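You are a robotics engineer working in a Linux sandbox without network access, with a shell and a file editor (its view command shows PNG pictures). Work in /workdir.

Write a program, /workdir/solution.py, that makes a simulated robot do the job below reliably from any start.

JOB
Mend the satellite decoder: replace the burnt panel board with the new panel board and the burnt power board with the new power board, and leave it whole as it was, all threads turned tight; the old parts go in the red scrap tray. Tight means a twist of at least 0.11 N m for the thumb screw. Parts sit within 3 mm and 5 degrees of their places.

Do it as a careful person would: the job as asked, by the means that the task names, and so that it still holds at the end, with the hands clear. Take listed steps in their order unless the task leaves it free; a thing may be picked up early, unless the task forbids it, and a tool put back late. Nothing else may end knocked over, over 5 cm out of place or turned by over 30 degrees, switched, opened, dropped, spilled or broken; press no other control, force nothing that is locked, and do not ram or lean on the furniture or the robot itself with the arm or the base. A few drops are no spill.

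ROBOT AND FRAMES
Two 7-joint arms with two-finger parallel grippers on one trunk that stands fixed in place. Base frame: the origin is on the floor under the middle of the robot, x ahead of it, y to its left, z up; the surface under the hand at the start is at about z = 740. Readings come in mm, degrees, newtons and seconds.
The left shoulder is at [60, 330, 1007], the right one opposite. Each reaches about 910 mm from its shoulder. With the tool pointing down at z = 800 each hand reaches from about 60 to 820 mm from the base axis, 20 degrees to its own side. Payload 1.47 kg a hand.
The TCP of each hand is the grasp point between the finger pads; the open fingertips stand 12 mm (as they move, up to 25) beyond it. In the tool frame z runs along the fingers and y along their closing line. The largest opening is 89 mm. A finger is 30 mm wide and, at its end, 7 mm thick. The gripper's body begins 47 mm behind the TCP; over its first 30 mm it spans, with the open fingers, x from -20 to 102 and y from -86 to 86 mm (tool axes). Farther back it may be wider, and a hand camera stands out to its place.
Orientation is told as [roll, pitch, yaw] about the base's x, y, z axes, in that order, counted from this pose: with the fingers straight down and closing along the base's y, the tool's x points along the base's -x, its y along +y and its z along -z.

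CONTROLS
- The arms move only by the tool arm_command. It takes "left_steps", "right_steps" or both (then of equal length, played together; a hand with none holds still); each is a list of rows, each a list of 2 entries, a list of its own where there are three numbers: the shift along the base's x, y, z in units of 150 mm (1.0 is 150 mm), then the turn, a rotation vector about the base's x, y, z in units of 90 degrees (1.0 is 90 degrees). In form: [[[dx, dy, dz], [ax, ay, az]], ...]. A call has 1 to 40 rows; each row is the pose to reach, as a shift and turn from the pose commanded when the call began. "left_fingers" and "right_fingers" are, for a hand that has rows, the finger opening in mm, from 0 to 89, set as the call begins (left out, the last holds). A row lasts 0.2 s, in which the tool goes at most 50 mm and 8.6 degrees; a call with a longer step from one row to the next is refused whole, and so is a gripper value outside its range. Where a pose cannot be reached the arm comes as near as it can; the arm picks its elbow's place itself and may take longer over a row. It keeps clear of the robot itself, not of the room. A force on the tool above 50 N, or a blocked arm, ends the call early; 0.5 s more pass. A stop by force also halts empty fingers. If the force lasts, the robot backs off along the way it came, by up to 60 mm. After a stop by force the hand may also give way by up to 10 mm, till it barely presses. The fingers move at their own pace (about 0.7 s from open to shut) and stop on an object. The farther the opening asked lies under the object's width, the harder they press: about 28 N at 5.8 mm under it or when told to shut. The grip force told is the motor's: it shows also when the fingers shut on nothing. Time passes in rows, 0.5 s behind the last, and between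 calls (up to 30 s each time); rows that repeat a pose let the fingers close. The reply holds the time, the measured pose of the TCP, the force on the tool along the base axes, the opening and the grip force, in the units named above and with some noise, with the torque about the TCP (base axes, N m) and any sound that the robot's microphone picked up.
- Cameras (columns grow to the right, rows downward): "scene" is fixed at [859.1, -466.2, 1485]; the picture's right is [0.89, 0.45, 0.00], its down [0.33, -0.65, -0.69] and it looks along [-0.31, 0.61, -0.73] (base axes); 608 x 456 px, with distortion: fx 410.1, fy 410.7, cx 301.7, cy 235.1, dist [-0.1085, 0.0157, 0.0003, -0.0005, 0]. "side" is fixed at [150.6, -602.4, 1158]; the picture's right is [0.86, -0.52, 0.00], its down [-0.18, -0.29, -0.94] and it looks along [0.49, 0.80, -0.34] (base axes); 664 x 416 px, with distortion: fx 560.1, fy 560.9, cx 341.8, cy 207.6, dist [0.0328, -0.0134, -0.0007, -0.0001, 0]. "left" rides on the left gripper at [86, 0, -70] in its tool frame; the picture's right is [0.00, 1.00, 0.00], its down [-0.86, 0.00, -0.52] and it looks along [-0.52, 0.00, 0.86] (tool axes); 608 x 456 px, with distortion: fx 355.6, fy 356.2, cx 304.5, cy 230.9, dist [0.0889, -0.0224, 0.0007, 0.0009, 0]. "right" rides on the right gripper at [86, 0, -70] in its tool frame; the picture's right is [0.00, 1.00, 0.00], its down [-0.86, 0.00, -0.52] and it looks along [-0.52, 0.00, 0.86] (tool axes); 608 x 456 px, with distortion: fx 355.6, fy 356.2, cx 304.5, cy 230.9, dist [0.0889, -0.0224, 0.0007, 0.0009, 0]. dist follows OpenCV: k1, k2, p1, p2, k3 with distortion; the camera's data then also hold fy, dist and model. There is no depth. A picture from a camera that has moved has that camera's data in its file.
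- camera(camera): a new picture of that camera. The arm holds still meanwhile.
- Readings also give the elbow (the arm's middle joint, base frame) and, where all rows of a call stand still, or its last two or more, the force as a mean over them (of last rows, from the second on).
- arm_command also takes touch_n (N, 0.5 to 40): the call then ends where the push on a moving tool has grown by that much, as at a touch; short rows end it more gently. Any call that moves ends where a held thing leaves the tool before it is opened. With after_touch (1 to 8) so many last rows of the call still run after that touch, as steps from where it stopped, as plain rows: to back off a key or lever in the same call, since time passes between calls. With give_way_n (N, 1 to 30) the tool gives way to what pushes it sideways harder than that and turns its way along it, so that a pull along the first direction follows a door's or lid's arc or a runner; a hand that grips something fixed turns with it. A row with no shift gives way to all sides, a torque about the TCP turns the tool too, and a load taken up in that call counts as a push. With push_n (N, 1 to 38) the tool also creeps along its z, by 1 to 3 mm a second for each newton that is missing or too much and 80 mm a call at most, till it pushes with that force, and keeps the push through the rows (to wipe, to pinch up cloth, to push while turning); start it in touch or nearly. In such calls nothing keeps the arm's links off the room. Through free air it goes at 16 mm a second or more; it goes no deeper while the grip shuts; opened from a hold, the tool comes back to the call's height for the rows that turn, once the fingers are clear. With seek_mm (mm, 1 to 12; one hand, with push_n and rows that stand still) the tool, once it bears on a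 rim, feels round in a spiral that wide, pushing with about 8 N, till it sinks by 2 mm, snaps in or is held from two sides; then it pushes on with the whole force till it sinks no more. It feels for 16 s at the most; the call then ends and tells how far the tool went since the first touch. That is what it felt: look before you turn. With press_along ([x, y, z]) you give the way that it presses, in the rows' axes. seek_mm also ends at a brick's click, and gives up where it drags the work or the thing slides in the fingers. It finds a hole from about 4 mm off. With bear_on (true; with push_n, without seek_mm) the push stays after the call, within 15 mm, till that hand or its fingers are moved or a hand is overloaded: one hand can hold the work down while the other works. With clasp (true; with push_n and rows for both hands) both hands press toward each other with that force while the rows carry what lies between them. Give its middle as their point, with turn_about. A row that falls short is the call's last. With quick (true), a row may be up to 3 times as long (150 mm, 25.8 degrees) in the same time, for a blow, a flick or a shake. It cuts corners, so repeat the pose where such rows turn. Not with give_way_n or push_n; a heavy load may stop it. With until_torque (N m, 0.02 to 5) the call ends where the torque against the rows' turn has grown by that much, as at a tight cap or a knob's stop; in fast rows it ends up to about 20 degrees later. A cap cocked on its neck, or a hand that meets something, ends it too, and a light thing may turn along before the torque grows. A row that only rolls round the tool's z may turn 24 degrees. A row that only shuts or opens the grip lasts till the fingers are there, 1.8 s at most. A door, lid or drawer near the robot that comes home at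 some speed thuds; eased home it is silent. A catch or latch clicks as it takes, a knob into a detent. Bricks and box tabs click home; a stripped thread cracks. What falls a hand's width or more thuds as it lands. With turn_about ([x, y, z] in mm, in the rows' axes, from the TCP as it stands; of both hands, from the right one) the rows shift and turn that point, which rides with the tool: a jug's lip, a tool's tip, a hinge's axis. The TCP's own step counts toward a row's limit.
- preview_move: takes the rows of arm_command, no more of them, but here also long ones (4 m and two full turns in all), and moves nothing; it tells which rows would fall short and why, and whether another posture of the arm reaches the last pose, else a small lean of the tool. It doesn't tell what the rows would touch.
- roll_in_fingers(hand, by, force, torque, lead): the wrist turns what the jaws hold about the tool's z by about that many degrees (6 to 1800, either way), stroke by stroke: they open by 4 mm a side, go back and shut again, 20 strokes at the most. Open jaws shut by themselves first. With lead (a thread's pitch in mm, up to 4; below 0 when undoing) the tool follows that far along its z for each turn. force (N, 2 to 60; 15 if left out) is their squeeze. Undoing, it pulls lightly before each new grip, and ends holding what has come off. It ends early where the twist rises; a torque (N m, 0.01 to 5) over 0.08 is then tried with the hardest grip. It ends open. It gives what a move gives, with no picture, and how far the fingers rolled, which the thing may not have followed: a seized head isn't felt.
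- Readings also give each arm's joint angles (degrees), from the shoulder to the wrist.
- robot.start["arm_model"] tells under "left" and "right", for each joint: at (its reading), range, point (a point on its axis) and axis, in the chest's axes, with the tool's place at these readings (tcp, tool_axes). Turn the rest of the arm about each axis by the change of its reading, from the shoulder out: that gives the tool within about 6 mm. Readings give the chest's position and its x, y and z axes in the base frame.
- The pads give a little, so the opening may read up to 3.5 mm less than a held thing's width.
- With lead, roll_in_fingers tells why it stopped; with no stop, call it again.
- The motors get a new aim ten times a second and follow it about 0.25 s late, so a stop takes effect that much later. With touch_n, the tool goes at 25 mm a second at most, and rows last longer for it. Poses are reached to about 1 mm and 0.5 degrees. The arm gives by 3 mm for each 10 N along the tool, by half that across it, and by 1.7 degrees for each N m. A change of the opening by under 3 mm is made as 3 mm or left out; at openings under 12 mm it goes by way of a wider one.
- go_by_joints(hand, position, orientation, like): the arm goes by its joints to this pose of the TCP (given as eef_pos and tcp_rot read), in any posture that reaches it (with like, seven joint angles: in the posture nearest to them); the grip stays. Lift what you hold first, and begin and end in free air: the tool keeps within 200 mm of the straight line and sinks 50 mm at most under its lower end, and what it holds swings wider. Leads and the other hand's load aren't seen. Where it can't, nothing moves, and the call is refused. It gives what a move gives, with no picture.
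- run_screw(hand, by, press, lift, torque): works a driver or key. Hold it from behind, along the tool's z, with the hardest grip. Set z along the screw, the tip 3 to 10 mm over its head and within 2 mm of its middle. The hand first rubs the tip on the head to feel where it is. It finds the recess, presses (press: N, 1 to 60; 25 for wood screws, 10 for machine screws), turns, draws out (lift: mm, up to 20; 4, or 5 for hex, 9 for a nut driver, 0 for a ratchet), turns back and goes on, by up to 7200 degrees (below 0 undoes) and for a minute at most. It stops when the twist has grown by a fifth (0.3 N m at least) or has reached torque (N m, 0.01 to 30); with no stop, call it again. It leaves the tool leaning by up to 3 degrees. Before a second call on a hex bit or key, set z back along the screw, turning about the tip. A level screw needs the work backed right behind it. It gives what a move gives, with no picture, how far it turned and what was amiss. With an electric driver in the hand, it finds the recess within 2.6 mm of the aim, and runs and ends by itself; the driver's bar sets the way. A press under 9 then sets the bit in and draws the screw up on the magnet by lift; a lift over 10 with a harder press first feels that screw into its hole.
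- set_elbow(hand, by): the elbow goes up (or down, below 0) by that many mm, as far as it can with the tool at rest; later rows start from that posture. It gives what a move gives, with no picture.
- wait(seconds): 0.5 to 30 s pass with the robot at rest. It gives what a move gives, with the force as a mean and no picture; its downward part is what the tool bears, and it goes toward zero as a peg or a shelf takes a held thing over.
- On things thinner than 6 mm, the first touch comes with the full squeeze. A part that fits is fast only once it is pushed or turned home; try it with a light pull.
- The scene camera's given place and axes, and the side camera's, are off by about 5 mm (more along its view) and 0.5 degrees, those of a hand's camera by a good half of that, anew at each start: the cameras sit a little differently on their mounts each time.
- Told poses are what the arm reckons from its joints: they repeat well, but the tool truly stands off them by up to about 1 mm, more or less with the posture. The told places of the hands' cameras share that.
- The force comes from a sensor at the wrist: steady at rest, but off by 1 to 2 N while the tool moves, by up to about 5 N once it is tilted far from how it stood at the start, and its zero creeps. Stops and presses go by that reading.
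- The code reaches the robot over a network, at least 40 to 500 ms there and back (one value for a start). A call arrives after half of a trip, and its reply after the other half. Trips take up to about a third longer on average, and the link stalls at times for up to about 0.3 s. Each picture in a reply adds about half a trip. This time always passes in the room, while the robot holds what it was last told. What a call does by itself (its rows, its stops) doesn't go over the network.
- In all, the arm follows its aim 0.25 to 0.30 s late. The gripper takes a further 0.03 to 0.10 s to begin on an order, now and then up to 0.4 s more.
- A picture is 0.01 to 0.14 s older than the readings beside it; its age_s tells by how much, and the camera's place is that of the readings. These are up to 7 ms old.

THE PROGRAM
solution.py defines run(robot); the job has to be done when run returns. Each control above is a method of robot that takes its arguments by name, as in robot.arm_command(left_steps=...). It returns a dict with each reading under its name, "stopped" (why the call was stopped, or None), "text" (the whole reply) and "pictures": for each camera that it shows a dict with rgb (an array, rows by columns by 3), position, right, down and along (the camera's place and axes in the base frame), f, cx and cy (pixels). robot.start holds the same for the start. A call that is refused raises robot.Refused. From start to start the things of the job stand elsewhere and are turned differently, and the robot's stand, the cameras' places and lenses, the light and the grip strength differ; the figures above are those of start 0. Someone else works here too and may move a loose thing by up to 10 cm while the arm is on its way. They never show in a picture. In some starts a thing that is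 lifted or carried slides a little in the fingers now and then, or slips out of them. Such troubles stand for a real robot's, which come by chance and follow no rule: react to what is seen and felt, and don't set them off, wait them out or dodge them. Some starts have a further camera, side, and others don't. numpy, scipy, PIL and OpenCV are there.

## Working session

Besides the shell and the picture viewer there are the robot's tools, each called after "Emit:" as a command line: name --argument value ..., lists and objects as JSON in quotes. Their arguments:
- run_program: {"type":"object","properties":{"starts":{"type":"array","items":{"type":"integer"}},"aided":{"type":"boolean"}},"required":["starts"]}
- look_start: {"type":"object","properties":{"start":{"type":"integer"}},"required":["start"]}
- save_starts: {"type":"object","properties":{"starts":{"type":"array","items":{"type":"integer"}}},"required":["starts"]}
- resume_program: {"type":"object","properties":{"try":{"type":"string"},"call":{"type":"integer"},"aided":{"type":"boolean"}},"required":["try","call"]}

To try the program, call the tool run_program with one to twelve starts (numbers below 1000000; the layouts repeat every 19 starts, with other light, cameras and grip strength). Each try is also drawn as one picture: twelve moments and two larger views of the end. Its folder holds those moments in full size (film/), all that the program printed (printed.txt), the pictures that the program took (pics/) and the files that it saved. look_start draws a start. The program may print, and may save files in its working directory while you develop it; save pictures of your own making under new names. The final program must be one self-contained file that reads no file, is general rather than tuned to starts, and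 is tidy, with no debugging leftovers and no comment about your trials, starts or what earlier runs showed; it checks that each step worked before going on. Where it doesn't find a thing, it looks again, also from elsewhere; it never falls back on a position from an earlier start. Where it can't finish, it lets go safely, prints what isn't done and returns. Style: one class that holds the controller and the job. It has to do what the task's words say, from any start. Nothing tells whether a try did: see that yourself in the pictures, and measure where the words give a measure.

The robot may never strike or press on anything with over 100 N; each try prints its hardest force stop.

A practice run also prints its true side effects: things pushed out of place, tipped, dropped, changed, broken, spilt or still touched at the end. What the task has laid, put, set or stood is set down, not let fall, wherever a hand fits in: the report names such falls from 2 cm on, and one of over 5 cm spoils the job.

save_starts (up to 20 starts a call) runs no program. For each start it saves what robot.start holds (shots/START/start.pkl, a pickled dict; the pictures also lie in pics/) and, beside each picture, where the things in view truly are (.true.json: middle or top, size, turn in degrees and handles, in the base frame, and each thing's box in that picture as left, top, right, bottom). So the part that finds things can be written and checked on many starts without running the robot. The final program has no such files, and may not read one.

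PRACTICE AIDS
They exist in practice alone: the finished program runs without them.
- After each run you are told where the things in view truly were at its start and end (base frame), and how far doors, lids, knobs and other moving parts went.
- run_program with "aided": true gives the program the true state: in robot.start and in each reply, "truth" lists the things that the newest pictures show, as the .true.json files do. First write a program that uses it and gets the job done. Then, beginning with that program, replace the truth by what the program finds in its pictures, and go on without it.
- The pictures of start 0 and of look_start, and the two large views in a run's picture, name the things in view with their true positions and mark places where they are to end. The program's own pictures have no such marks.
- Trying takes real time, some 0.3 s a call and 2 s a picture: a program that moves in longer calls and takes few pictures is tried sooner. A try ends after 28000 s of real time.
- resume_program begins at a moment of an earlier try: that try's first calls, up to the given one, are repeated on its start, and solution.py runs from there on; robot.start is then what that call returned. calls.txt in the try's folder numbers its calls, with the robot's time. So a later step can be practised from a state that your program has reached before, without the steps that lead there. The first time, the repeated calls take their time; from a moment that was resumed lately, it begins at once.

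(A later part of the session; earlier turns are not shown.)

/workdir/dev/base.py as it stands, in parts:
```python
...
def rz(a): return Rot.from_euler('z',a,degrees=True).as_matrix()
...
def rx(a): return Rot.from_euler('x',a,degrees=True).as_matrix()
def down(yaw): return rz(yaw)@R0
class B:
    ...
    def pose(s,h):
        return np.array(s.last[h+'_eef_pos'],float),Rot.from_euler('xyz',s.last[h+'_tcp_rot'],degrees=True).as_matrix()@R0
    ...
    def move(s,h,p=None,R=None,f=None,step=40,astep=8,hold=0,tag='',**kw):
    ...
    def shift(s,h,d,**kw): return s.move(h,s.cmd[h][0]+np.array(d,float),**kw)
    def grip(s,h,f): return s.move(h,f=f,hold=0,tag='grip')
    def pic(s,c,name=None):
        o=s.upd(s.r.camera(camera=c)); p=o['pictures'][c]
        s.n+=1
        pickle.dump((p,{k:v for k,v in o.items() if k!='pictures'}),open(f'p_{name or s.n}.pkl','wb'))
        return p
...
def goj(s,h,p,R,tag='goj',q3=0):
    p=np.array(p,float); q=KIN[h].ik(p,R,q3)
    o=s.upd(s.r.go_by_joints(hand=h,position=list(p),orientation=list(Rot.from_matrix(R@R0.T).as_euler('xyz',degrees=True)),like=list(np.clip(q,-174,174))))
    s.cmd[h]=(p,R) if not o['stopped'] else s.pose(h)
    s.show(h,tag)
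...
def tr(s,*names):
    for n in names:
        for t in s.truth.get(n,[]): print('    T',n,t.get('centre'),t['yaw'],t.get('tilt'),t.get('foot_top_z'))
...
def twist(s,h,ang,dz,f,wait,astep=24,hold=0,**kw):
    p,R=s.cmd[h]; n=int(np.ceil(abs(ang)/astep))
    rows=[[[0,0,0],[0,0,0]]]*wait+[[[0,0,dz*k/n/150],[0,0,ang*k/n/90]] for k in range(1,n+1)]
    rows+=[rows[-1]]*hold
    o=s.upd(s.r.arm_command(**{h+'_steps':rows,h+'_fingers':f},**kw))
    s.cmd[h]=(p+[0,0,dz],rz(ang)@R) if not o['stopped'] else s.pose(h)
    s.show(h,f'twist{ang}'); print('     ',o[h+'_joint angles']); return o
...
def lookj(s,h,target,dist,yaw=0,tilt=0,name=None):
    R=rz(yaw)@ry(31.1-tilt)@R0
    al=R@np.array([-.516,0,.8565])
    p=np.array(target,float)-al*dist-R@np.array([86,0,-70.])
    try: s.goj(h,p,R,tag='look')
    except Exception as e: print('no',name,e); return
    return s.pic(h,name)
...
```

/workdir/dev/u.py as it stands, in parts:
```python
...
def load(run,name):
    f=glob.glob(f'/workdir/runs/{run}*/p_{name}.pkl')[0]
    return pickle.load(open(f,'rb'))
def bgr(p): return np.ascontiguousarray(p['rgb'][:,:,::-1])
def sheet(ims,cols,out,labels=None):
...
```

View /workdir/v/a.png

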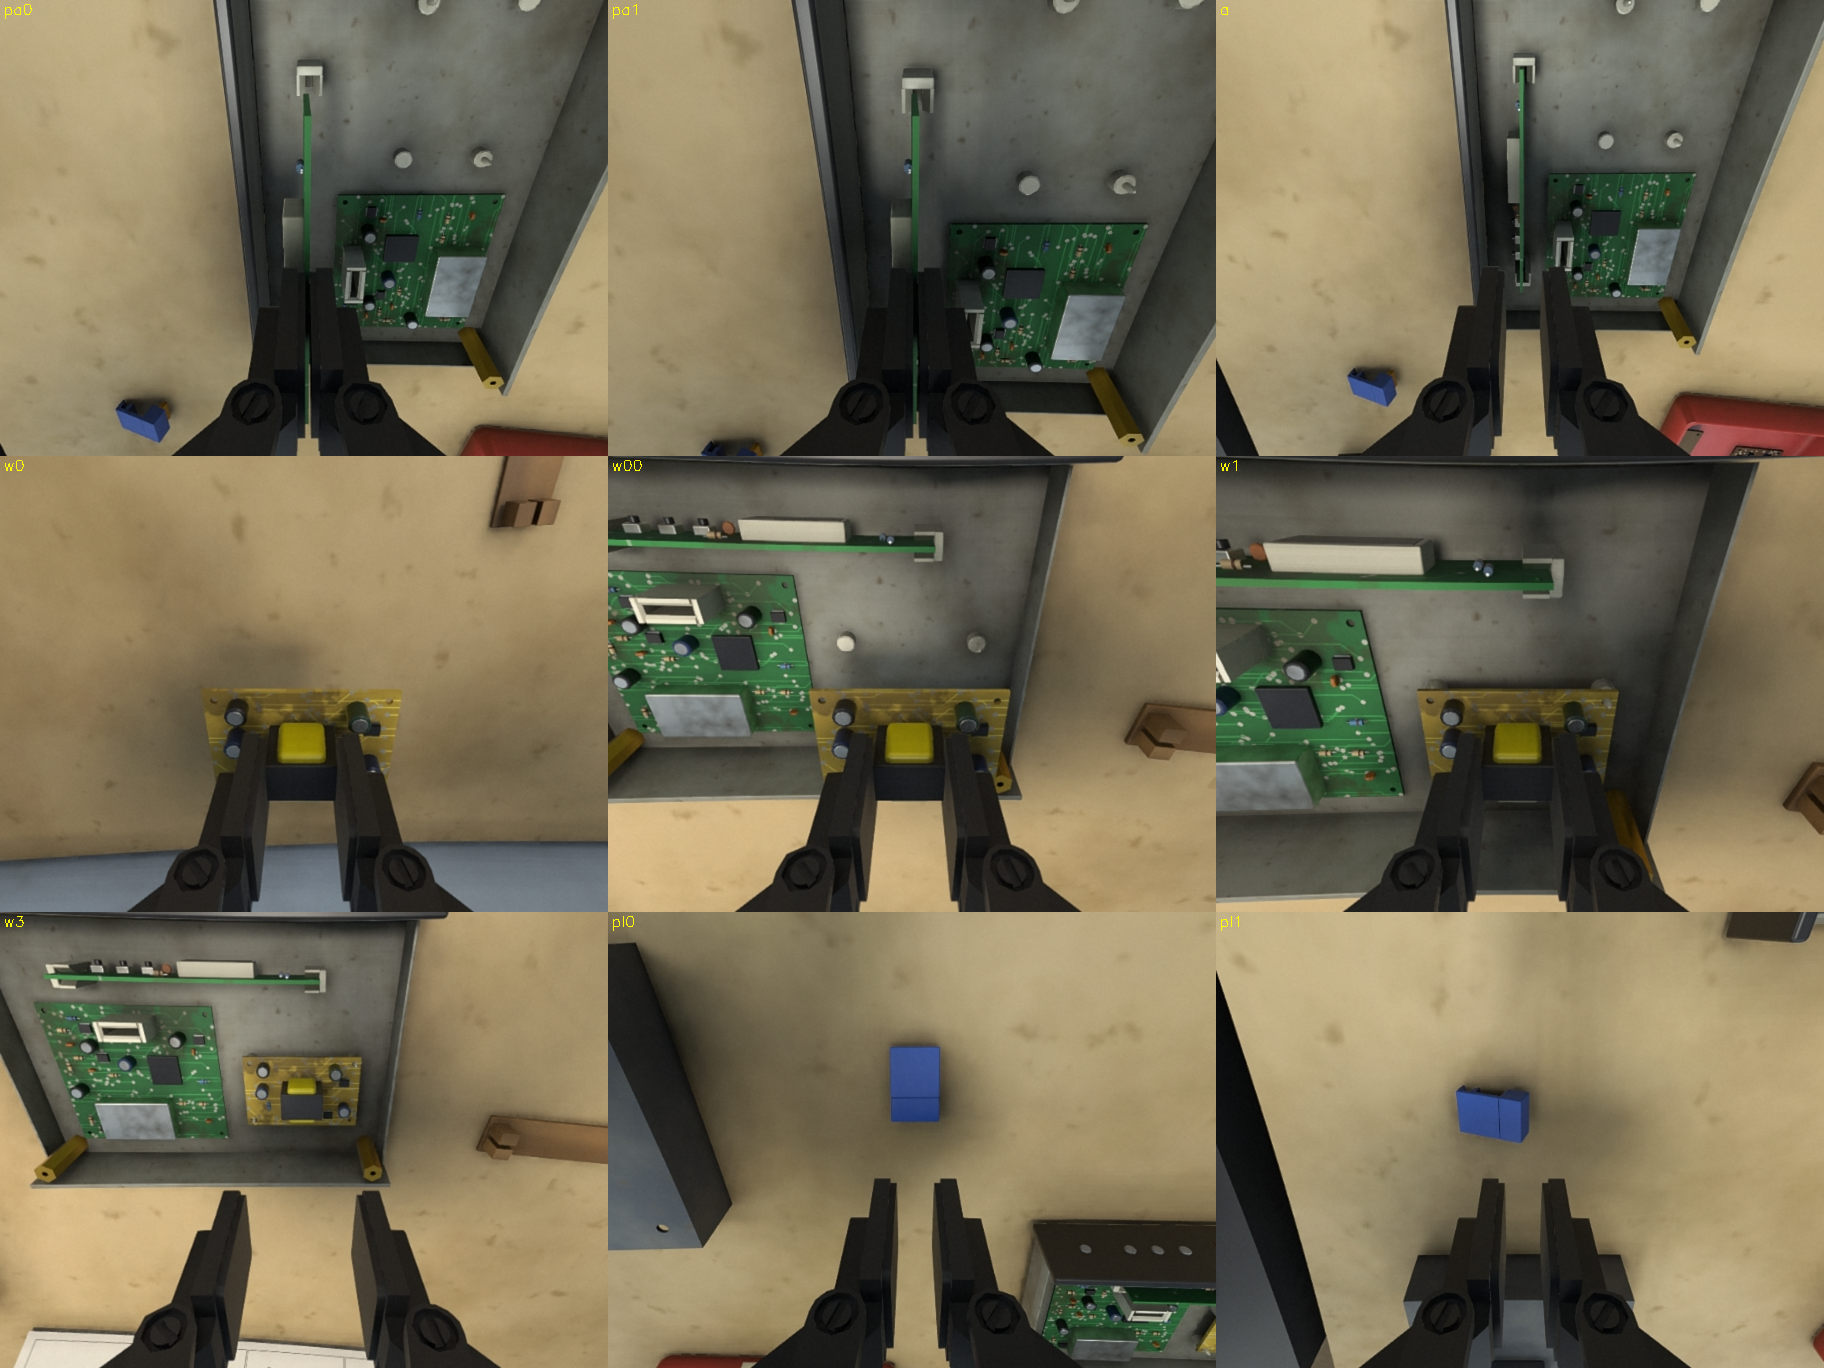

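```bash
cd /workdir; tail -3 runs/009*/calls.txt; cat > dev/e9.py <<'EOF'
def run(robot):
    b=B(robot); h='right'; Y=-83.5
    O=np.array([468,35.5,740])+rz(-84)@np.array([-.95,56.93,0])-rz(Y)@np.array([0,58,0])
    D=lambda x,y,z: O+rz(Y)@np.array([x,y,z])
    b.tr('link plug'); print(b.truth.get('link plug'))
    Rp=rz(-84)@rx(21); C=np.array([316,-172,745.6]); R=Rp@down(90)
    b.goj(h,C+Rp@[0,10,90],R); b.move(h,C+Rp@[0,10,45],f=40,hold=1); b.pic(h,'q0'); b.move(h,C+Rp@[0,10,25.7],step=5,touch_n=3); b.grip(h,0); b.pic(h,'q1')
    b.shift(h,[0,0,60]); b.move(h,[330,-170,870],down(Y+90)); b.pic(h,'q2'); b.tr('link plug')
    b.goj(h,D(40,-24,130),down(Y+90)); b.move(h,D(40,-24,90),hold=1); b.pic(h,'q3'); b.move(h,D(40,-24,72),hold=1); b.pic(h,'q4'); b.tr('link plug')
    b.move(h,D(40,-24,56),step=1.5,touch_n=3,tag='PLUG')
    for k in range(10):
        o=b.shift(h,[0,0,-1],hold=2,tag='push')
        if o['right_wrist_force'][2]>22: break
    b.pic(h,'q5'); b.tr('link plug','new panel board','decoder base')
    b.move(h,b.pose(h)[0]); b.grip(h,36); b.shift(h,[0,0,90]); b.pic(h,'q6'); b.tr('link plug','new panel board','decoder base')
    b.goj(h,[352,-400,900],down(-84)); b.move(h,f=60); b.pic(h,'c0'); b.tr('vented cover')
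    b.move(h,[352,-400,803],hold=1); b.grip(h,0); b.shift(h,[0,0,100],step=20); b.pic(h,'c1')
    b.move(h,D(0,1.05,160),down(Y),step=30); b.move(h,D(0,1.05,125),hold=1); b.pic(h,'c2'); b.tr('vented cover','thumb screw','decoder base')
    b.move(h,D(0,1.05,68),step=2,touch_n=4,tag='COVER'); b.pic(h,'c3'); b.tr('vented cover','thumb screw','decoder base')
    b.grip(h,60); b.shift(h,[0,0,100]); b.pic(h,'c4'); b.tr('vented cover','thumb screw','decoder base')
    b.goj(h,D(98,58,150),down(-20)); b.move(h,f=30); b.pic(h,'c5')
EOF
cat dev/base.py dev/e9.py > solution.py
```

```text
265 443.5 s camera
266 446.2 s go_by_joints
267 446.4 s camera
```

Emit:
resume_program --try "009_start1" --call 267 --aided true

```text
start 1: the program ran to its end; ended at 510 s after 48 calls; force stops 0; side effects: none; picture: runs/010_start1/film.png
truly, at the start (base frame, mm): decoder base middle [468.0, 36.0, 763.0], turned -84.0 degrees; new power board middle [624.0, 410.0, 752.0], turned -3.0 degrees; new panel board middle [628.0, 250.0, 744.0], turned -86.0 degrees; vented cover middle [468.0, 36.0, 774.0], turned -84.0 degrees; thumb screw middle [514.0, 139.0, 789.0], turned -84.0 degrees; thumb screw middle [535.0, -56.0, 789.0], turned -84.0 degrees; red scrap tray top [650.0, -260.0, 744.0], turned -90.0 degrees
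truly, at the end (base frame, mm): decoder base middle [468.0, 36.0, 763.0], turned -83.0 degrees; new panel board middle [417.0, 31.0, 765.0], turned -83.0 degrees; vented cover middle [470.0, 36.0, 777.0], turned -84.0 degrees; link plug middle [437.0, -8.0, 775.0], turned -83.0 degrees; thumb screw middle [402.0, 387.0, 748.0], turned -80.0 degrees; thumb screw middle [537.0, -55.0, 794.0], turned -16.0 degrees; burnt panel board middle [598.0, -260.0, 748.0], turned -91.0 degrees; burnt power board middle [680.0, -260.0, 756.0], turned -90.0 degrees; red scrap tray top [650.0, -260.0, 744.0], turned -90.0 degrees; scrap tray middle [650.0, -260.0, 754.0], turned -90.0 degrees; decoder leaflet middle [861.0, 67.0, 873.0], turned -91.0 degrees
17.0, 31.0, 765.0] -83.0 5 [750.0, 779.0]
    T decoder base [468.0, 36.0, 763.0] -83.0 0 [740.0, 787.0]
goj t 483.9 rt 213.5 right [351.9, -400.2, 900.1] [0.2, 0.1, -84.0] F [0.2, -0.2, -0.4] T [0.03, 0.05, 0.0] w 35.8 0.0  []
 t 485.3 rt 214.8 right [352.4, -399.8, 900.0] [0.1, 0.1, -83.8] F [0.5, 0.0, -0.4] T [0.01, 0.07, -0.01] w 60.2 0.2  []
    T vented cover [352.0, -400.0, 764.0] -84.0 0 [740.0, 789.0]
 t 487.1 rt 217.5 right [351.8, -399.8, 803.8] [0.1, 0.1, -83.8] F [0.3, 0.1, -0.3] T [-0.01, 0.06, -0.01] w 60.2 0.0  []
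grip t 489.0 rt 220.5 right [351.7, -399.7, 802.7] [0.0, 0.1, -83.9] F [0.2, -0.1, -0.6] T [-0.14, -0.03, -0.03] w 40.0 28.1  []
 t 490.7 rt 224.4 right [351.5, -400.0, 902.8] [0.0, 0.1, -83.9] F [0.2, 0.2, -2.9] T [0.01, 0.07, -0.01] w 40.0 28.3  []
 t 494.9 rt 233.4 right [468.3, 36.2, 900.0] [-0.1, 0.0, -83.5] F [0.5, -0.2, -2.8] T [0.07, 0.09, -0.01] w 40.0 28.4  []
 t 496.1 rt 235.1 right [467.6, 36.4, 864.4] [-0.1, 0.0, -83.5] F [0.3, 0.2, -2.7] T [-0.01, 0.06, -0.02] w 40.0 27.3  []
    T vented cover [470.0, 36.0, 827.0] -84.0 0 [802.0, 852.0]
    T thumb screw [402.0, 387.0, 748.0] -80.0 90 [737.0, 759.0]
    T thumb screw [537.0, -55.0, 842.0] -16.0 0 [830.0, 853.0]
    T decoder base [468.0, 36.0, 763.0] -83.0 0 [740.0, 787.0]
COVER t 502.7 rt 244.7 right [468.2, 36.2, 816.2] [-0.1, 0.0, -83.5] F [-0.1, 0.0, -1.9] T [-0.06, 0.04, -0.03] w 40.0 27.7 stopped in row 28 (right hand): the force on the tool changed by as much as was asked; the []
    T vented cover [470.0, 36.0, 778.0] -84.0 0 [753.0, 803.0]
    T thumb screw [402.0, 387.0, 748.0] -80.0 90 [737.0, 759.0]
    T thumb screw [537.0, -55.0, 794.0] -16.0 0 [782.0, 805.0]
    T decoder base [468.0, 36.0, 763.0] -83.0 0 [740.0, 787.0]
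grip t 504.1 rt 247.7 right [468.2, 36.3, 816.4] [-0.1, 0.0, -83.5] F [0.2, 0.2, -0.4] T [-0.03, 0.04, -0.01] w 59.5 0.1  []
 t 505.4 rt 249.0 right [468.0, 35.4, 916.3] [0.0, 0.0, -83.5] F [0.1, 0.5, -0.1] T [-0.06, 0.03, -0.02] w 59.5 0.1  []
    T vented cover [470.0, 36.0, 777.0] -84.0 1 [750.0, 805.0]
    T thumb screw [402.0, 387.0, 748.0] -80.0 90 [737.0, 759.0]
    T thumb screw [537.0, -55.0, 794.0] -16.0 0 [782.0, 805.0]
    T decoder base [468.0, 36.0, 763.0] -83.0 0 [740.0, 787.0]
goj t 508.3 rt 252.6 right [536.1, -54.8, 890.3] [-0.1, 0.1, -19.8] F [0.1, 0.1, -0.3] T [-0.01, 0.02, -0.01] w 59.5 0.1  []
 t 509.6 rt 253.8 right [536.1, -54.9, 890.2] [-0.2, 0.0, -19.9] F [0.0, 0.2, -0.2] T [-0.02, 0.01, -0.01] w 29.4 0.1  []
```

```bash
cd /workdir; cut -c1-230 runs/010*/printed.txt | head -42
```

```text
    T link plug [316.0, -172.0, 745.0] -84.0 21 [730.0, 761.0]
[{'name': 'link plug', 'centre': [316.0, -172.0, 745.0], 'size': [24.0, 36.0, 20.0], 'yaw': -84.0, 'tilt': 21, 'foot_top_z': [730.0, 761.0]}]
goj t 448.6 rt 148.5 right [292.6, -174.2, 833.0] [-0.2, -21.0, 6.5] F [1.0, -0.4, -0.7] T [0.07, 0.1, 0.03] w 12.2 0.0  []
 t 449.9 rt 149.6 right [308.9, -172.6, 791.1] [-0.3, -21.0, 5.9] F [1.0, -0.2, -0.8] T [0.04, 0.1, 0.01] w 40.0 0.1  []
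 t 451.8 rt 152.2 right [315.9, -171.5, 773.7] [-0.2, -21.1, 5.9] F [1.0, 0.1, -0.6] T [0.0, 0.09, 0.01] w 40.0 0.0  []
grip t 452.9 rt 153.4 right [315.9, -171.5, 773.5] [-0.2, -21.0, 5.9] F [0.7, 0.0, -0.8] T [0.02, 0.06, 0.0] w 24.0 27.7  []
 t 454.6 rt 156.7 right [315.3, -172.6, 832.9] [-0.2, -21.0, 5.8] F [0.8, 0.1, -0.6] T [-0.02, 0.09, -0.01] w 24.0 27.9  []
 t 456.0 rt 158.9 right [329.6, -170.2, 869.8] [0.2, 0.0, 6.4] F [0.7, -0.1, -0.3] T [0.0, 0.1, -0.01] w 24.0 27.8  []
    T link plug [320.0, -171.0, 844.0] -83.0 1 [834.0, 854.0]
goj t 458.7 rt 164.3 right [447.2, -7.2, 869.8] [-0.1, -0.1, 6.3] F [0.2, 0.2, -0.3] T [-0.02, 0.05, -0.01] w 24.0 27.5  []
 t 460.6 rt 168.3 right [448.2, -6.9, 830.1] [-0.1, -0.1, 6.3] F [0.3, -0.1, -0.2] T [0.01, 0.04, -0.01] w 24.0 27.8  []
 t 462.1 rt 172.2 right [448.1, -6.6, 812.1] [-0.1, -0.1, 6.3] F [0.1, 0.0, -0.3] T [0.02, 0.02, 0.0] w 24.0 28.3  []
    T link plug [438.0, -8.0, 786.0] -84.0 0 [776.0, 796.0]
PLUG t 464.6 rt 178.0 right [447.8, -6.6, 805.5] [-0.1, -0.1, 6.3] F [0.1, 0.1, 0.8] T [0.02, 0.05, 0.0] w 24.0 28.0 stopped in row 7 (right hand): the force on the tool changed by as much as was asked; the  []
push t 465.9 rt 180.3 right [447.8, -6.6, 805.5] [-0.1, -0.1, 6.3] F [-0.3, -0.2, 2.2] T [-0.02, 0.04, -0.01] w 24.0 27.7  []
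push t 467.2 rt 182.9 right [448.0, -6.3, 804.9] [-0.1, -0.1, 6.3] F [-0.5, -0.5, 3.2] T [-0.02, 0.09, -0.01] w 24.0 28.0  []
push t 468.6 rt 185.7 right [448.0, -6.3, 804.8] [-0.1, -0.1, 6.3] F [-1.0, -0.8, 4.1] T [-0.05, 0.09, 0.0] w 24.0 28.6  []
push t 469.9 rt 188.5 right [448.0, -6.1, 804.5] [-0.1, -0.1, 6.3] F [-1.5, -1.3, 5.5] T [-0.03, 0.12, -0.01] w 24.0 28.3  []
push t 471.2 rt 191.2 right [448.0, -6.0, 804.2] [-0.1, -0.1, 6.3] F [-2.3, -1.9, 7.3] T [-0.06, 0.13, -0.01] w 24.0 27.4  []
push t 472.6 rt 193.7 right [447.8, -5.7, 803.5] [-0.1, -0.1, 6.3] F [-3.1, -2.3, 8.4] T [-0.06, 0.13, -0.01] w 24.0 28.0  []
push t 473.9 rt 196.2 right [447.7, -5.8, 803.4] [0.0, -0.2, 6.3] F [-2.7, -1.6, 9.2] T [-0.06, 0.12, -0.01] w 24.0 28.1  []
push t 475.2 rt 198.8 right [447.8, -5.8, 803.4] [0.1, -0.2, 6.3] F [-3.5, -2.3, 11.2] T [-0.05, 0.14, 0.0] w 24.0 28.3  []
push t 476.6 rt 201.2 right [447.9, -5.8, 802.7] [0.1, -0.2, 6.3] F [-3.5, -2.4, 11.4] T [-0.14, 0.12, 0.0] w 24.0 27.5  []
push t 477.9 rt 203.9 right [448.0, -5.6, 802.0] [0.0, -0.2, 6.3] F [-4.1, -2.7, 12.5] T [-0.1, 0.14, -0.01] w 24.0 27.6  []
    T link plug [438.0, -7.0, 776.0] -84.0 0 [766.0, 786.0]
    T new panel board [417.0, 31.0, 765.0] -83.0 2 [751.0, 779.0]
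    T decoder base [468.0, 36.0, 763.0] -83.0 0 [740.0, 787.0]
 t 479.1 rt 207.1 right [448.0, -5.6, 802.3] [-0.1, -0.1, 6.3] F [0.0, 0.3, 0.7] T [-0.01, 0.04, -0.01] w 24.0 27.9  []
grip t 480.3 rt 208.9 right [447.9, -5.7, 802.2] [-0.1, -0.1, 6.3] F [0.2, 0.1, -0.3] T [-0.01, 0.03, -0.01] w 35.8 0.0  []
 t 481.6 rt 210.4 right [447.8, -5.7, 891.3] [-0.1, -0.1, 6.3] F [0.2, -0.1, -0.7] T [0.01, 0.04, -0.02] w 35.8 0.0  []
    T link plug [436.0, -7.0, 775.0] -84.0 11 [762.0, 788.0]
    T new panel board [417.0, 31.0, 765.0] -83.0 5 [750.0, 779.0]
    T decoder base [468.0, 36.0, 763.0] -83.0 0 [740.0, 787.0]
goj t 483.9 rt 213.5 right [351.9, -400.2, 900.1] [0.2, 0.1, -84.0] F [0.2, -0.2, -0.4] T [0.03, 0.05, 0.0] w 35.8 0.0  []
 t 485.3 rt 214.8 right [352.4, -399.8, 900.0] [0.1, 0.1, -83.8] F [0.5, 0.0, -0.4] T [0.01, 0.07, -0.01] w 60.2 0.2  []
    T vented cover [352.0, -400.0, 764.0] -84.0 0 [740.0, 789.0]
 t 487.1 rt 217.5 right [351.8, -399.8, 803.8] [0.1, 0.1, -83.8] F [0.3, 0.1, -0.3] T [-0.01, 0.06, -0.01] w 60.2 0.0  []
grip t 489.0 rt 220.5 right [351.7, -399.7, 802.7] [0.0, 0.1, -83.9] F [0.2, -0.1, -0.6] T [-0.14, -0.03, -0.03] w 40.0 28.1  []
 t 490.7 rt 224.4 right [351.5, -400.0, 902.8] [0.0, 0.1, -83.9] F [0.2, 0.2, -2.9] T [0.01, 0.07, -0.01] w 40.0 28.3  []
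 t 494.9 rt 233.4 right [468.3, 36.2, 900.0] [-0.1, 0.0, -83.5] F [0.5, -0.2, -2.8] T [0.07, 0.09, -0.01] w 40.0 28.4  []
 t 496.1 rt 235.1 right [467.6, 36.4, 864.4] [-0.1, 0.0, -83.5] F [0.3, 0.2, -2.7] T [-0.01, 0.06, -0.02] w 40.0 27.3  []
    T vented cover [470.0, 36.0, 827.0] -84.0 0 [802.0, 852.0]
```

```bash
cd /workdir/dev; python3 -c "
from u import *
n=['q0','q1','q2','q3','q4','q5','q6','c0','c2','c3','c4','c5']
sheet([bgr(load('010',k)[0]) for k in n],3,'a',n)"
```

```text
(no output)
```

View /workdir/v/a.png

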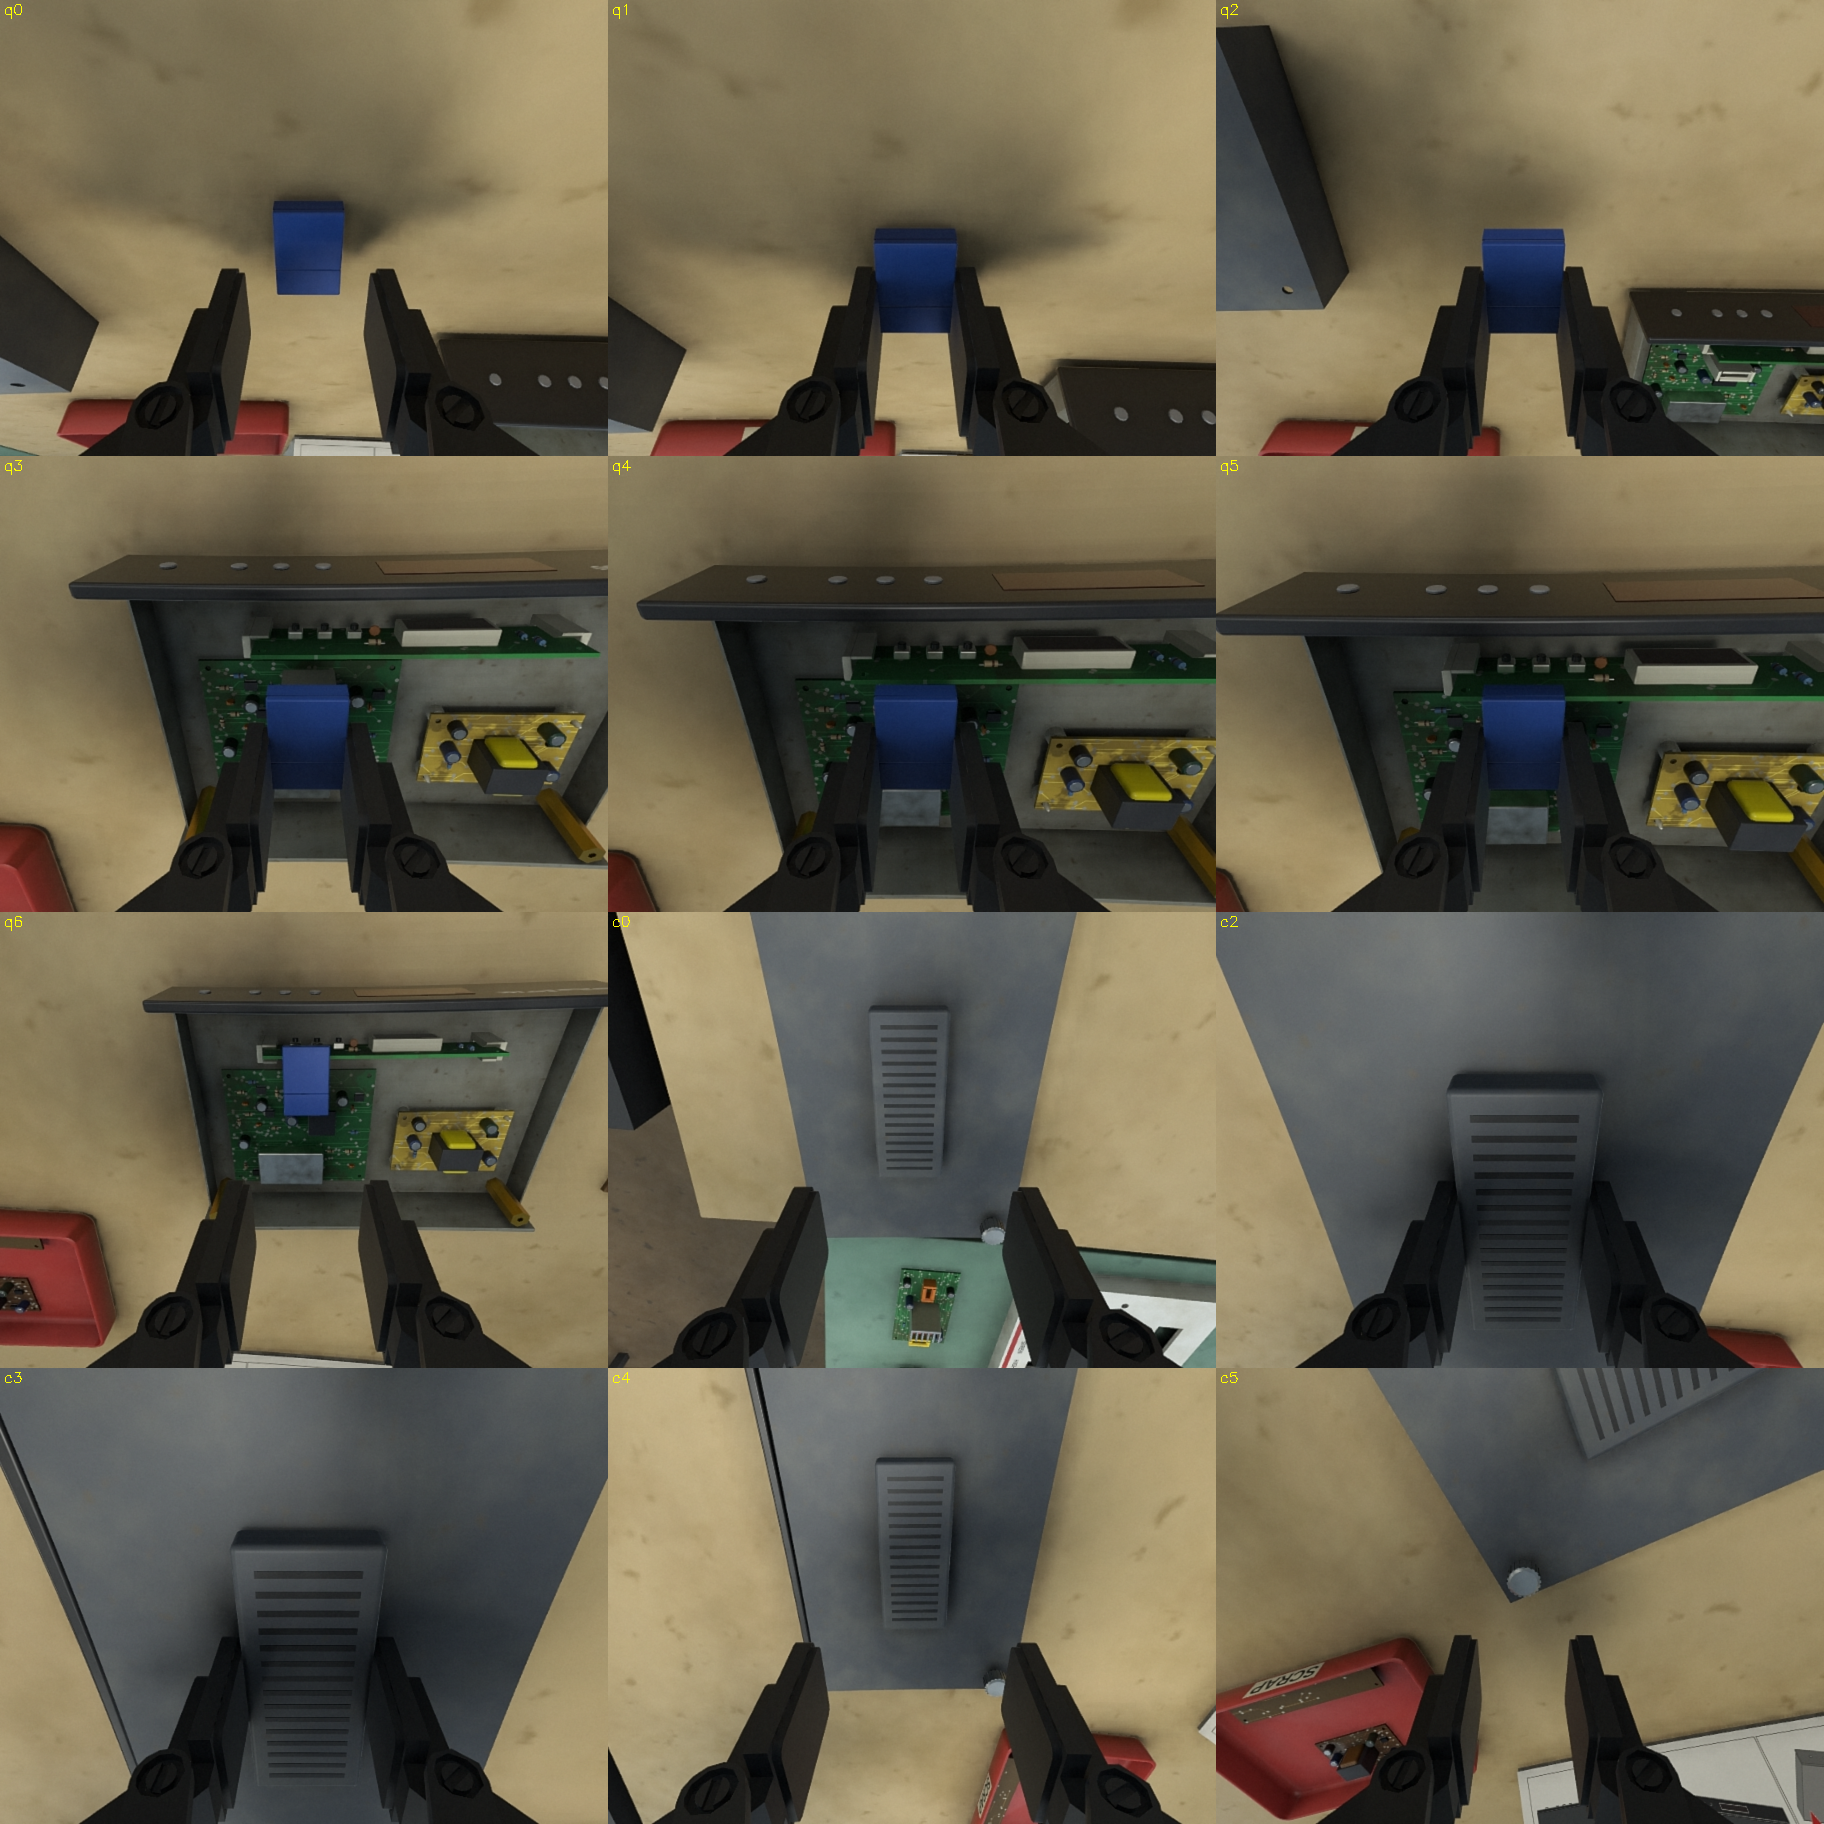

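```bash
cd /workdir; grep -h "link plug" runs/00[456]*/printed.txt | cut -c1-200 | head; grep -n "pull" runs/006*/printed.txt | cut -c1-200| head -20; sed -n 266,315p runs/010*/calls.txt | tr '\n' ';'
```

```text
    T link plug [438.0, -8.0, 773.0] -84.0 1 [762.0, 783.0]
[{'name': 'decoder base', 'centre': [468.0, 35.0, 763.0], 'size': [228.0, 155.0, 47.0], 'yaw': -84.0, 'tilt': 0, 'foot_top_z': [740.0, 787.0]}, {'name': 'new power board', 'centre': [624.0, 410.0, 752
    T link plug [437.0, -8.0, 778.0] -84.0 1 [768.0, 788.0]
    T link plug [438.0, -9.0, 791.0] -84.0 1 [781.0, 802.0]
    T link plug [438.0, -8.0, 917.0] -84.0 1 [906.0, 927.0]
    T link plug [316.0, -172.0, 745.0] -84.0 21 [730.0, 761.0]
    T link plug [316.0, -172.0, 745.0] -84.0 21 [730.0, 761.0]
5:pull t 187.2 rt 13.0 right [448.5, -7.0, 798.3] [0.0, -0.2, 5.9] F [0.6, 0.5, -2.4] T [0.02, -0.02, 0.01] w 24.0 28.0  []
6:pull t 188.6 rt 15.5 right [448.3, -7.0, 799.9] [0.0, -0.2, 5.9] F [0.3, 0.4, -3.7] T [0.0, 0.04, 0.0] w 24.0 28.3  []
7:pull t 189.9 rt 18.7 right [448.4, -7.0, 801.5] [0.0, -0.2, 5.9] F [0.0, 0.3, -3.5] T [0.0, 0.01, -0.01] w 24.0 28.4  []
8:pull t 191.2 rt 21.3 right [448.4, -7.2, 803.5] [0.0, -0.2, 5.9] F [0.0, 0.3, -3.7] T [0.0, 0.0, -0.01] w 24.0 27.5  []
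16:pull t 203.8 rt 57.8 right [448.8, -6.8, 798.6] [0.0, -0.3, 5.9] F [1.3, 0.5, -2.8] T [-0.01, -0.03, 0.0] w 24.0 27.7  []
18:pull t 205.1 rt 62.2 right [448.8, -6.8, 798.6] [0.0, -0.3, 5.9] F [1.7, 1.0, -5.8] T [0.01, -0.03, 0.0] w 24.0 28.1  []
20:pull t 206.4 rt 66.7 right [448.9, -7.1, 799.7] [0.0, -0.2, 5.9] F [1.1, 0.4, -5.8] T [-0.01, 0.0, -0.01] w 24.0 28.3  []
22:pull t 207.8 rt 70.8 right [449.0, -7.1, 800.8] [0.0, -0.2, 5.9] F [1.2, 0.5, -6.0] T [-0.02, 0.04, -0.01] w 24.0 27.7  []
24:pull t 209.1 rt 75.4 right [449.0, -7.1, 800.8] [0.0, -0.2, 5.9] F [1.1, 0.4, -5.8] T [-0.01, 0.04, 0.0] w 24.0 27.3  []
26:pull t 210.4 rt 79.6 right [448.8, -6.7, 805.1] [0.1, -0.2, 5.9] F [-0.6, 0.7, 2.0] T [0.02, 0.03, 0.0] w 24.0 27.4  ['heard: pop']
28:pull t 211.7 rt 83.2 right [448.8, -7.1, 805.2] [0.0, -0.3, 5.9] F [0.5, 0.0, 0.8] T [0.0, -0.02, 0.0] w 24.0 28.3  []
30:pull t 213.1 rt 86.6 right [448.8, -6.9, 806.3] [0.0, -0.3, 5.9] F [0.8, 0.2, 0.4] T [0.01, -0.01, -0.01] w 24.0 28.0  []
32:pull t 214.4 rt 89.7 right [448.7, -7.1, 807.4] [0.0, -0.2, 5.9] F [0.0, 0.0, 0.0] T [0.01, 0.01, 0.0] w 24.0 28.1  []
60:pull t 257.2 rt 170.7 right [420.6, 30.5, 798.7] [0.0, 0.0, -84.1] F [0.0, 0.1, 0.0] T [-0.01, 0.02, 0.01] w 2.6 24.3  []
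61:pull t 258.5 rt 172.9 right [420.7, 30.6, 800.6] [0.0, 0.0, -84.1] F [-0.2, 0.2, -0.4] T [-0.03, 0.0, -0.01] w 2.6 24.9  []
62:pull t 259.9 rt 175.4 right [420.7, 30.3, 802.6] [0.0, 0.0, -84.1] F [0.1, 0.1, -0.2] T [-0.01, 0.03, 0.0] w 2.6 24.8  []
266 446.2 s go_by_joints;267 446.4 s camera;268 448.6 s go_by_joints;269 449.9 s arm_command;270 450.1 s camera;271 451.8 s arm_command;272 452.9 s arm_command;273 453.1 s camera;274 454.6 s arm_command;275 456.0 s arm_command;276 456.2 s camera;277 458.7 s go_by_joints;278 460.6 s arm_command;279 460.8 s camera;280 462.1 s arm_command;281 462.3 s camera;282 464.6 s arm_command;283 465.9 s arm_command;284 467.2 s arm_command;285 468.6 s arm_command;286 469.9 s arm_command;287 471.2 s arm_command;288 472.6 s arm_command;289 473.9 s arm_command;290 475.2 s arm_command;291 476.6 s arm_command;292 477.9 s arm_command;293 478.1 s camera;294 479.1 s arm_command;295 480.3 s arm_command;296 481.6 s arm_command;297 481.8 s camera;298 483.9 s go_by_joints;299 485.3 s arm_command;300 485.5 s camera;301 487.1 s arm_command;302 489.0 s arm_command;303 490.7 s arm_command;304 490.9 s camera;305 494.9 s arm_command;306 496.1 s arm_command;307 496.3 s camera;308 502.7 s arm_command;309 502.9 s camera;310 504.1 s arm_command;311 505.4 s arm_command;312 505.6 s camera;313 508.3 s go_by_joints;314 509.6 s arm_command;315 509.8 s camera;
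```

```bash
cd /workdir; cat > dev/e10.py <<'EOF'
def run(robot):
    b=B(robot); h='right'; Y=-83.5
    O=np.array([468,35.5,740])+rz(-84)@np.array([-.95,56.93,0])-rz(Y)@np.array([0,58,0])
    D=lambda x,y,z: O+rz(Y)@np.array([x,y,z])
    for f in (8,14,20,26):
        o=b.move(h,hold=4,push_n=f,give_way_n=1.5,tag=f'push{f}'); print(o['text'][-400:])
    b.pic(h,'q5'); b.tr('link plug','new panel board','decoder base')
    b.grip(h,36); b.shift(h,[0,0,90]); b.pic(h,'q6'); b.tr('link plug','new panel board','decoder base')
    b.lookj(h,D(0,0,20),270,Y+90,31,'all'); b.lookj(h,D(0,0,20),300,Y,31,'all2')
    b.goj(h,[350,-400,900],down(-84)); b.move(h,f=60); b.tr('vented cover')
    b.move(h,[350,-400,803],hold=1); b.grip(h,0); b.shift(h,[0,0,100],step=20)
    b.move(h,D(0,-.7,160),down(Y),step=30); b.move(h,D(0,-.7,125),hold=1); b.pic(h,'c2'); b.tr('vented cover','thumb screw','decoder base')
    b.move(h,D(0,-.7,68),step=2,touch_n=4,tag='COVER'); b.pic(h,'c3'); b.tr('vented cover','thumb screw','decoder base')
    b.grip(h,60); b.shift(h,[0,0,100]); b.pic(h,'c4'); b.tr('vented cover','thumb screw','decoder base')
    b.goj(h,D(98,58,150),down(-310)); b.move(h,f=30); b.pic(h,'c5')
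    b.move(h,D(98,58,78),hold=1); b.pic(h,'c6')
    for k in range(9):
        b.twist(h,320,0,28,3)
        o=b.twist(h,-320,-0.62,0,4,until_torque=0.06)
        b.pic(h,f't{k}'); b.tr('thumb screw','vented cover')
        if o['stopped']: print(o['text']); break
EOF
cat dev/base.py dev/e10.py > solution.py
```

```text
(no output)
```

Emit:
resume_program --try "010_start1" --call 282 --aided true

```text
start 1: the program ran to its end; ended at 582 s after 51 calls; force stops 0; side effects: sat screw1 is still touched; picture: runs/011_start1/film.png
truly, at the start (base frame, mm): decoder base middle [468.0, 36.0, 763.0], turned -84.0 degrees; new power board middle [624.0, 410.0, 752.0], turned -3.0 degrees; new panel board middle [628.0, 250.0, 744.0], turned -86.0 degrees; vented cover middle [468.0, 36.0, 774.0], turned -84.0 degrees; thumb screw middle [514.0, 139.0, 789.0], turned -84.0 degrees; thumb screw middle [535.0, -56.0, 789.0], turned -84.0 degrees; red scrap tray top [650.0, -260.0, 744.0], turned -90.0 degrees
truly, at the end (base frame, mm): decoder base middle [468.0, 36.0, 763.0], turned -84.0 degrees; vented cover middle [469.0, 35.0, 774.0], turned -84.0 degrees; link plug middle [438.0, -8.0, 773.0], turned -84.0 degrees; thumb screw middle [402.0, 387.0, 748.0], turned -80.0 degrees; thumb screw middle [536.0, -55.0, 789.0], turned -24.0 degrees; burnt panel board middle [598.0, -260.0, 748.0], turned -91.0 degrees; burnt power board middle [680.0, -260.0, 756.0], turned -90.0 degrees; red scrap tray top [650.0, -260.0, 744.0], turned -90.0 degrees; scrap tray middle [650.0, -260.0, 754.0], turned -90.0 degrees; decoder leaflet middle [861.0, 67.0, 873.0], turned -91.0 degrees
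 0.0  []
      [-17.2, 40.8, 55.3, 106.2, -41.1, 55.5, -133.5]
twist-320 t 562.7 rt 186.2 right [536.0, -54.7, 815.2] [-0.1, 0.0, 49.7] F [0.1, 0.6, -0.3] T [-0.03, 0.02, 0.0] w 15.7 28.5  []
      [31.1, 26.0, -1.1, 108.7, 0.5, 45.3, 160.0]
    T thumb screw [402.0, 387.0, 748.0] -80.0 90 [737.0, 759.0]
    T thumb screw [536.0, -55.0, 791.0] -176.0 0 [779.0, 802.0]
    T vented cover [469.0, 35.0, 773.0] -83.0 1 [748.0, 799.0]
twist320 t 567.3 rt 193.1 right [535.5, -55.0, 815.0] [0.0, -0.2, 10.1] F [-0.1, 0.0, -0.4] T [0.0, 0.0, -0.02] w 28.5 0.1  []
      [-17.4, 40.7, 55.2, 106.7, -41.0, 54.9, -133.5]
twist-320 t 572.5 rt 203.5 right [535.6, -55.1, 814.2] [-0.1, 0.1, 49.8] F [-1.9, -1.8, 0.3] T [0.06, 0.07, 0.0] w 16.0 28.2  []
      [31.3, 26.0, -1.3, 108.7, 0.6, 45.3, 159.9]
    T thumb screw [402.0, 387.0, 748.0] -80.0 90 [737.0, 759.0]
    T thumb screw [536.0, -55.0, 790.0] -137.0 0 [778.0, 801.0]
    T vented cover [469.0, 35.0, 773.0] -84.0 1 [748.0, 799.0]
twist320 t 577.2 rt 208.1 right [536.2, -54.6, 814.7] [-0.1, 0.0, 10.1] F [0.2, 0.6, -0.3] T [-0.04, 0.03, 0.0] w 27.5 0.0  []
      [-17.1, 41.0, 55.1, 106.1, -41.0, 55.3, -133.6]
twist-320 t 582.0 rt 218.8 right [535.3, -54.4, 813.7] [-0.1, -0.1, 121.3] F [-0.3, 0.6, -0.4] T [0.01, 0.06, -0.04] w 16.0 27.9 stopped in row 16 (right hand): the torque grew by the amount asked; the commanded pose is []
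      [21.5, 26.4, 9.4, 108.8, -5.7, 45.2, 92.6]
    T thumb screw [402.0, 387.0, 748.0] -80.0 90 [737.0, 759.0]
    T thumb screw [536.0, -55.0, 789.0] -24.0 0 [778.0, 801.0]
    T vented cover [469.0, 35.0, 774.0] -84.0 0 [750.0, 799.0]
clock: 582.0
left_eef_pos: [400.2, 350.2, 950.0]
left_tcp_rot: [0.1, 0.2, 59.9]
left_wrist_force: [0.5, -0.2, 0.5]
left_wrist_torque: [-0.01, 0.08, -0.01]
left_grip_width: 35.8
left_grasp_force: 0.1
left_joint angles: [-2.3, -24.1, -1.0, 143.2, -0.4, 61.0, -123.2]
left_elbow: [-12.0, 328.0, 1296.1]
right_eef_pos: [535.3, -54.4, 813.7]
right_tcp_rot: [-0.1, -0.1, 121.3]
right_wrist_force: [-0.3, 0.6, -0.4]
right_wrist_torque: [0.01, 0.06, -0.04]
right_grip_width: 16.0
right_grasp_force: 27.9
right_joint angles: [21.5, 26.4, 9.4, 108.8, -5.7, 45.2, 92.6]
right_elbow: [221.1, -257.1, 1247.0]
right joints allow a turn about the tool's z of: [120.0, -300.0]
chest position: [0.0, -0.0, 1007.0]
chest axes: [[1.0, 0.0, 0.0], [0.0, 1.0, 0.0], [0.0, 0.0, 1.0]]
stopped in row 16 (right hand): the torque grew by the amount asked; the commanded pose is now the measured one
```

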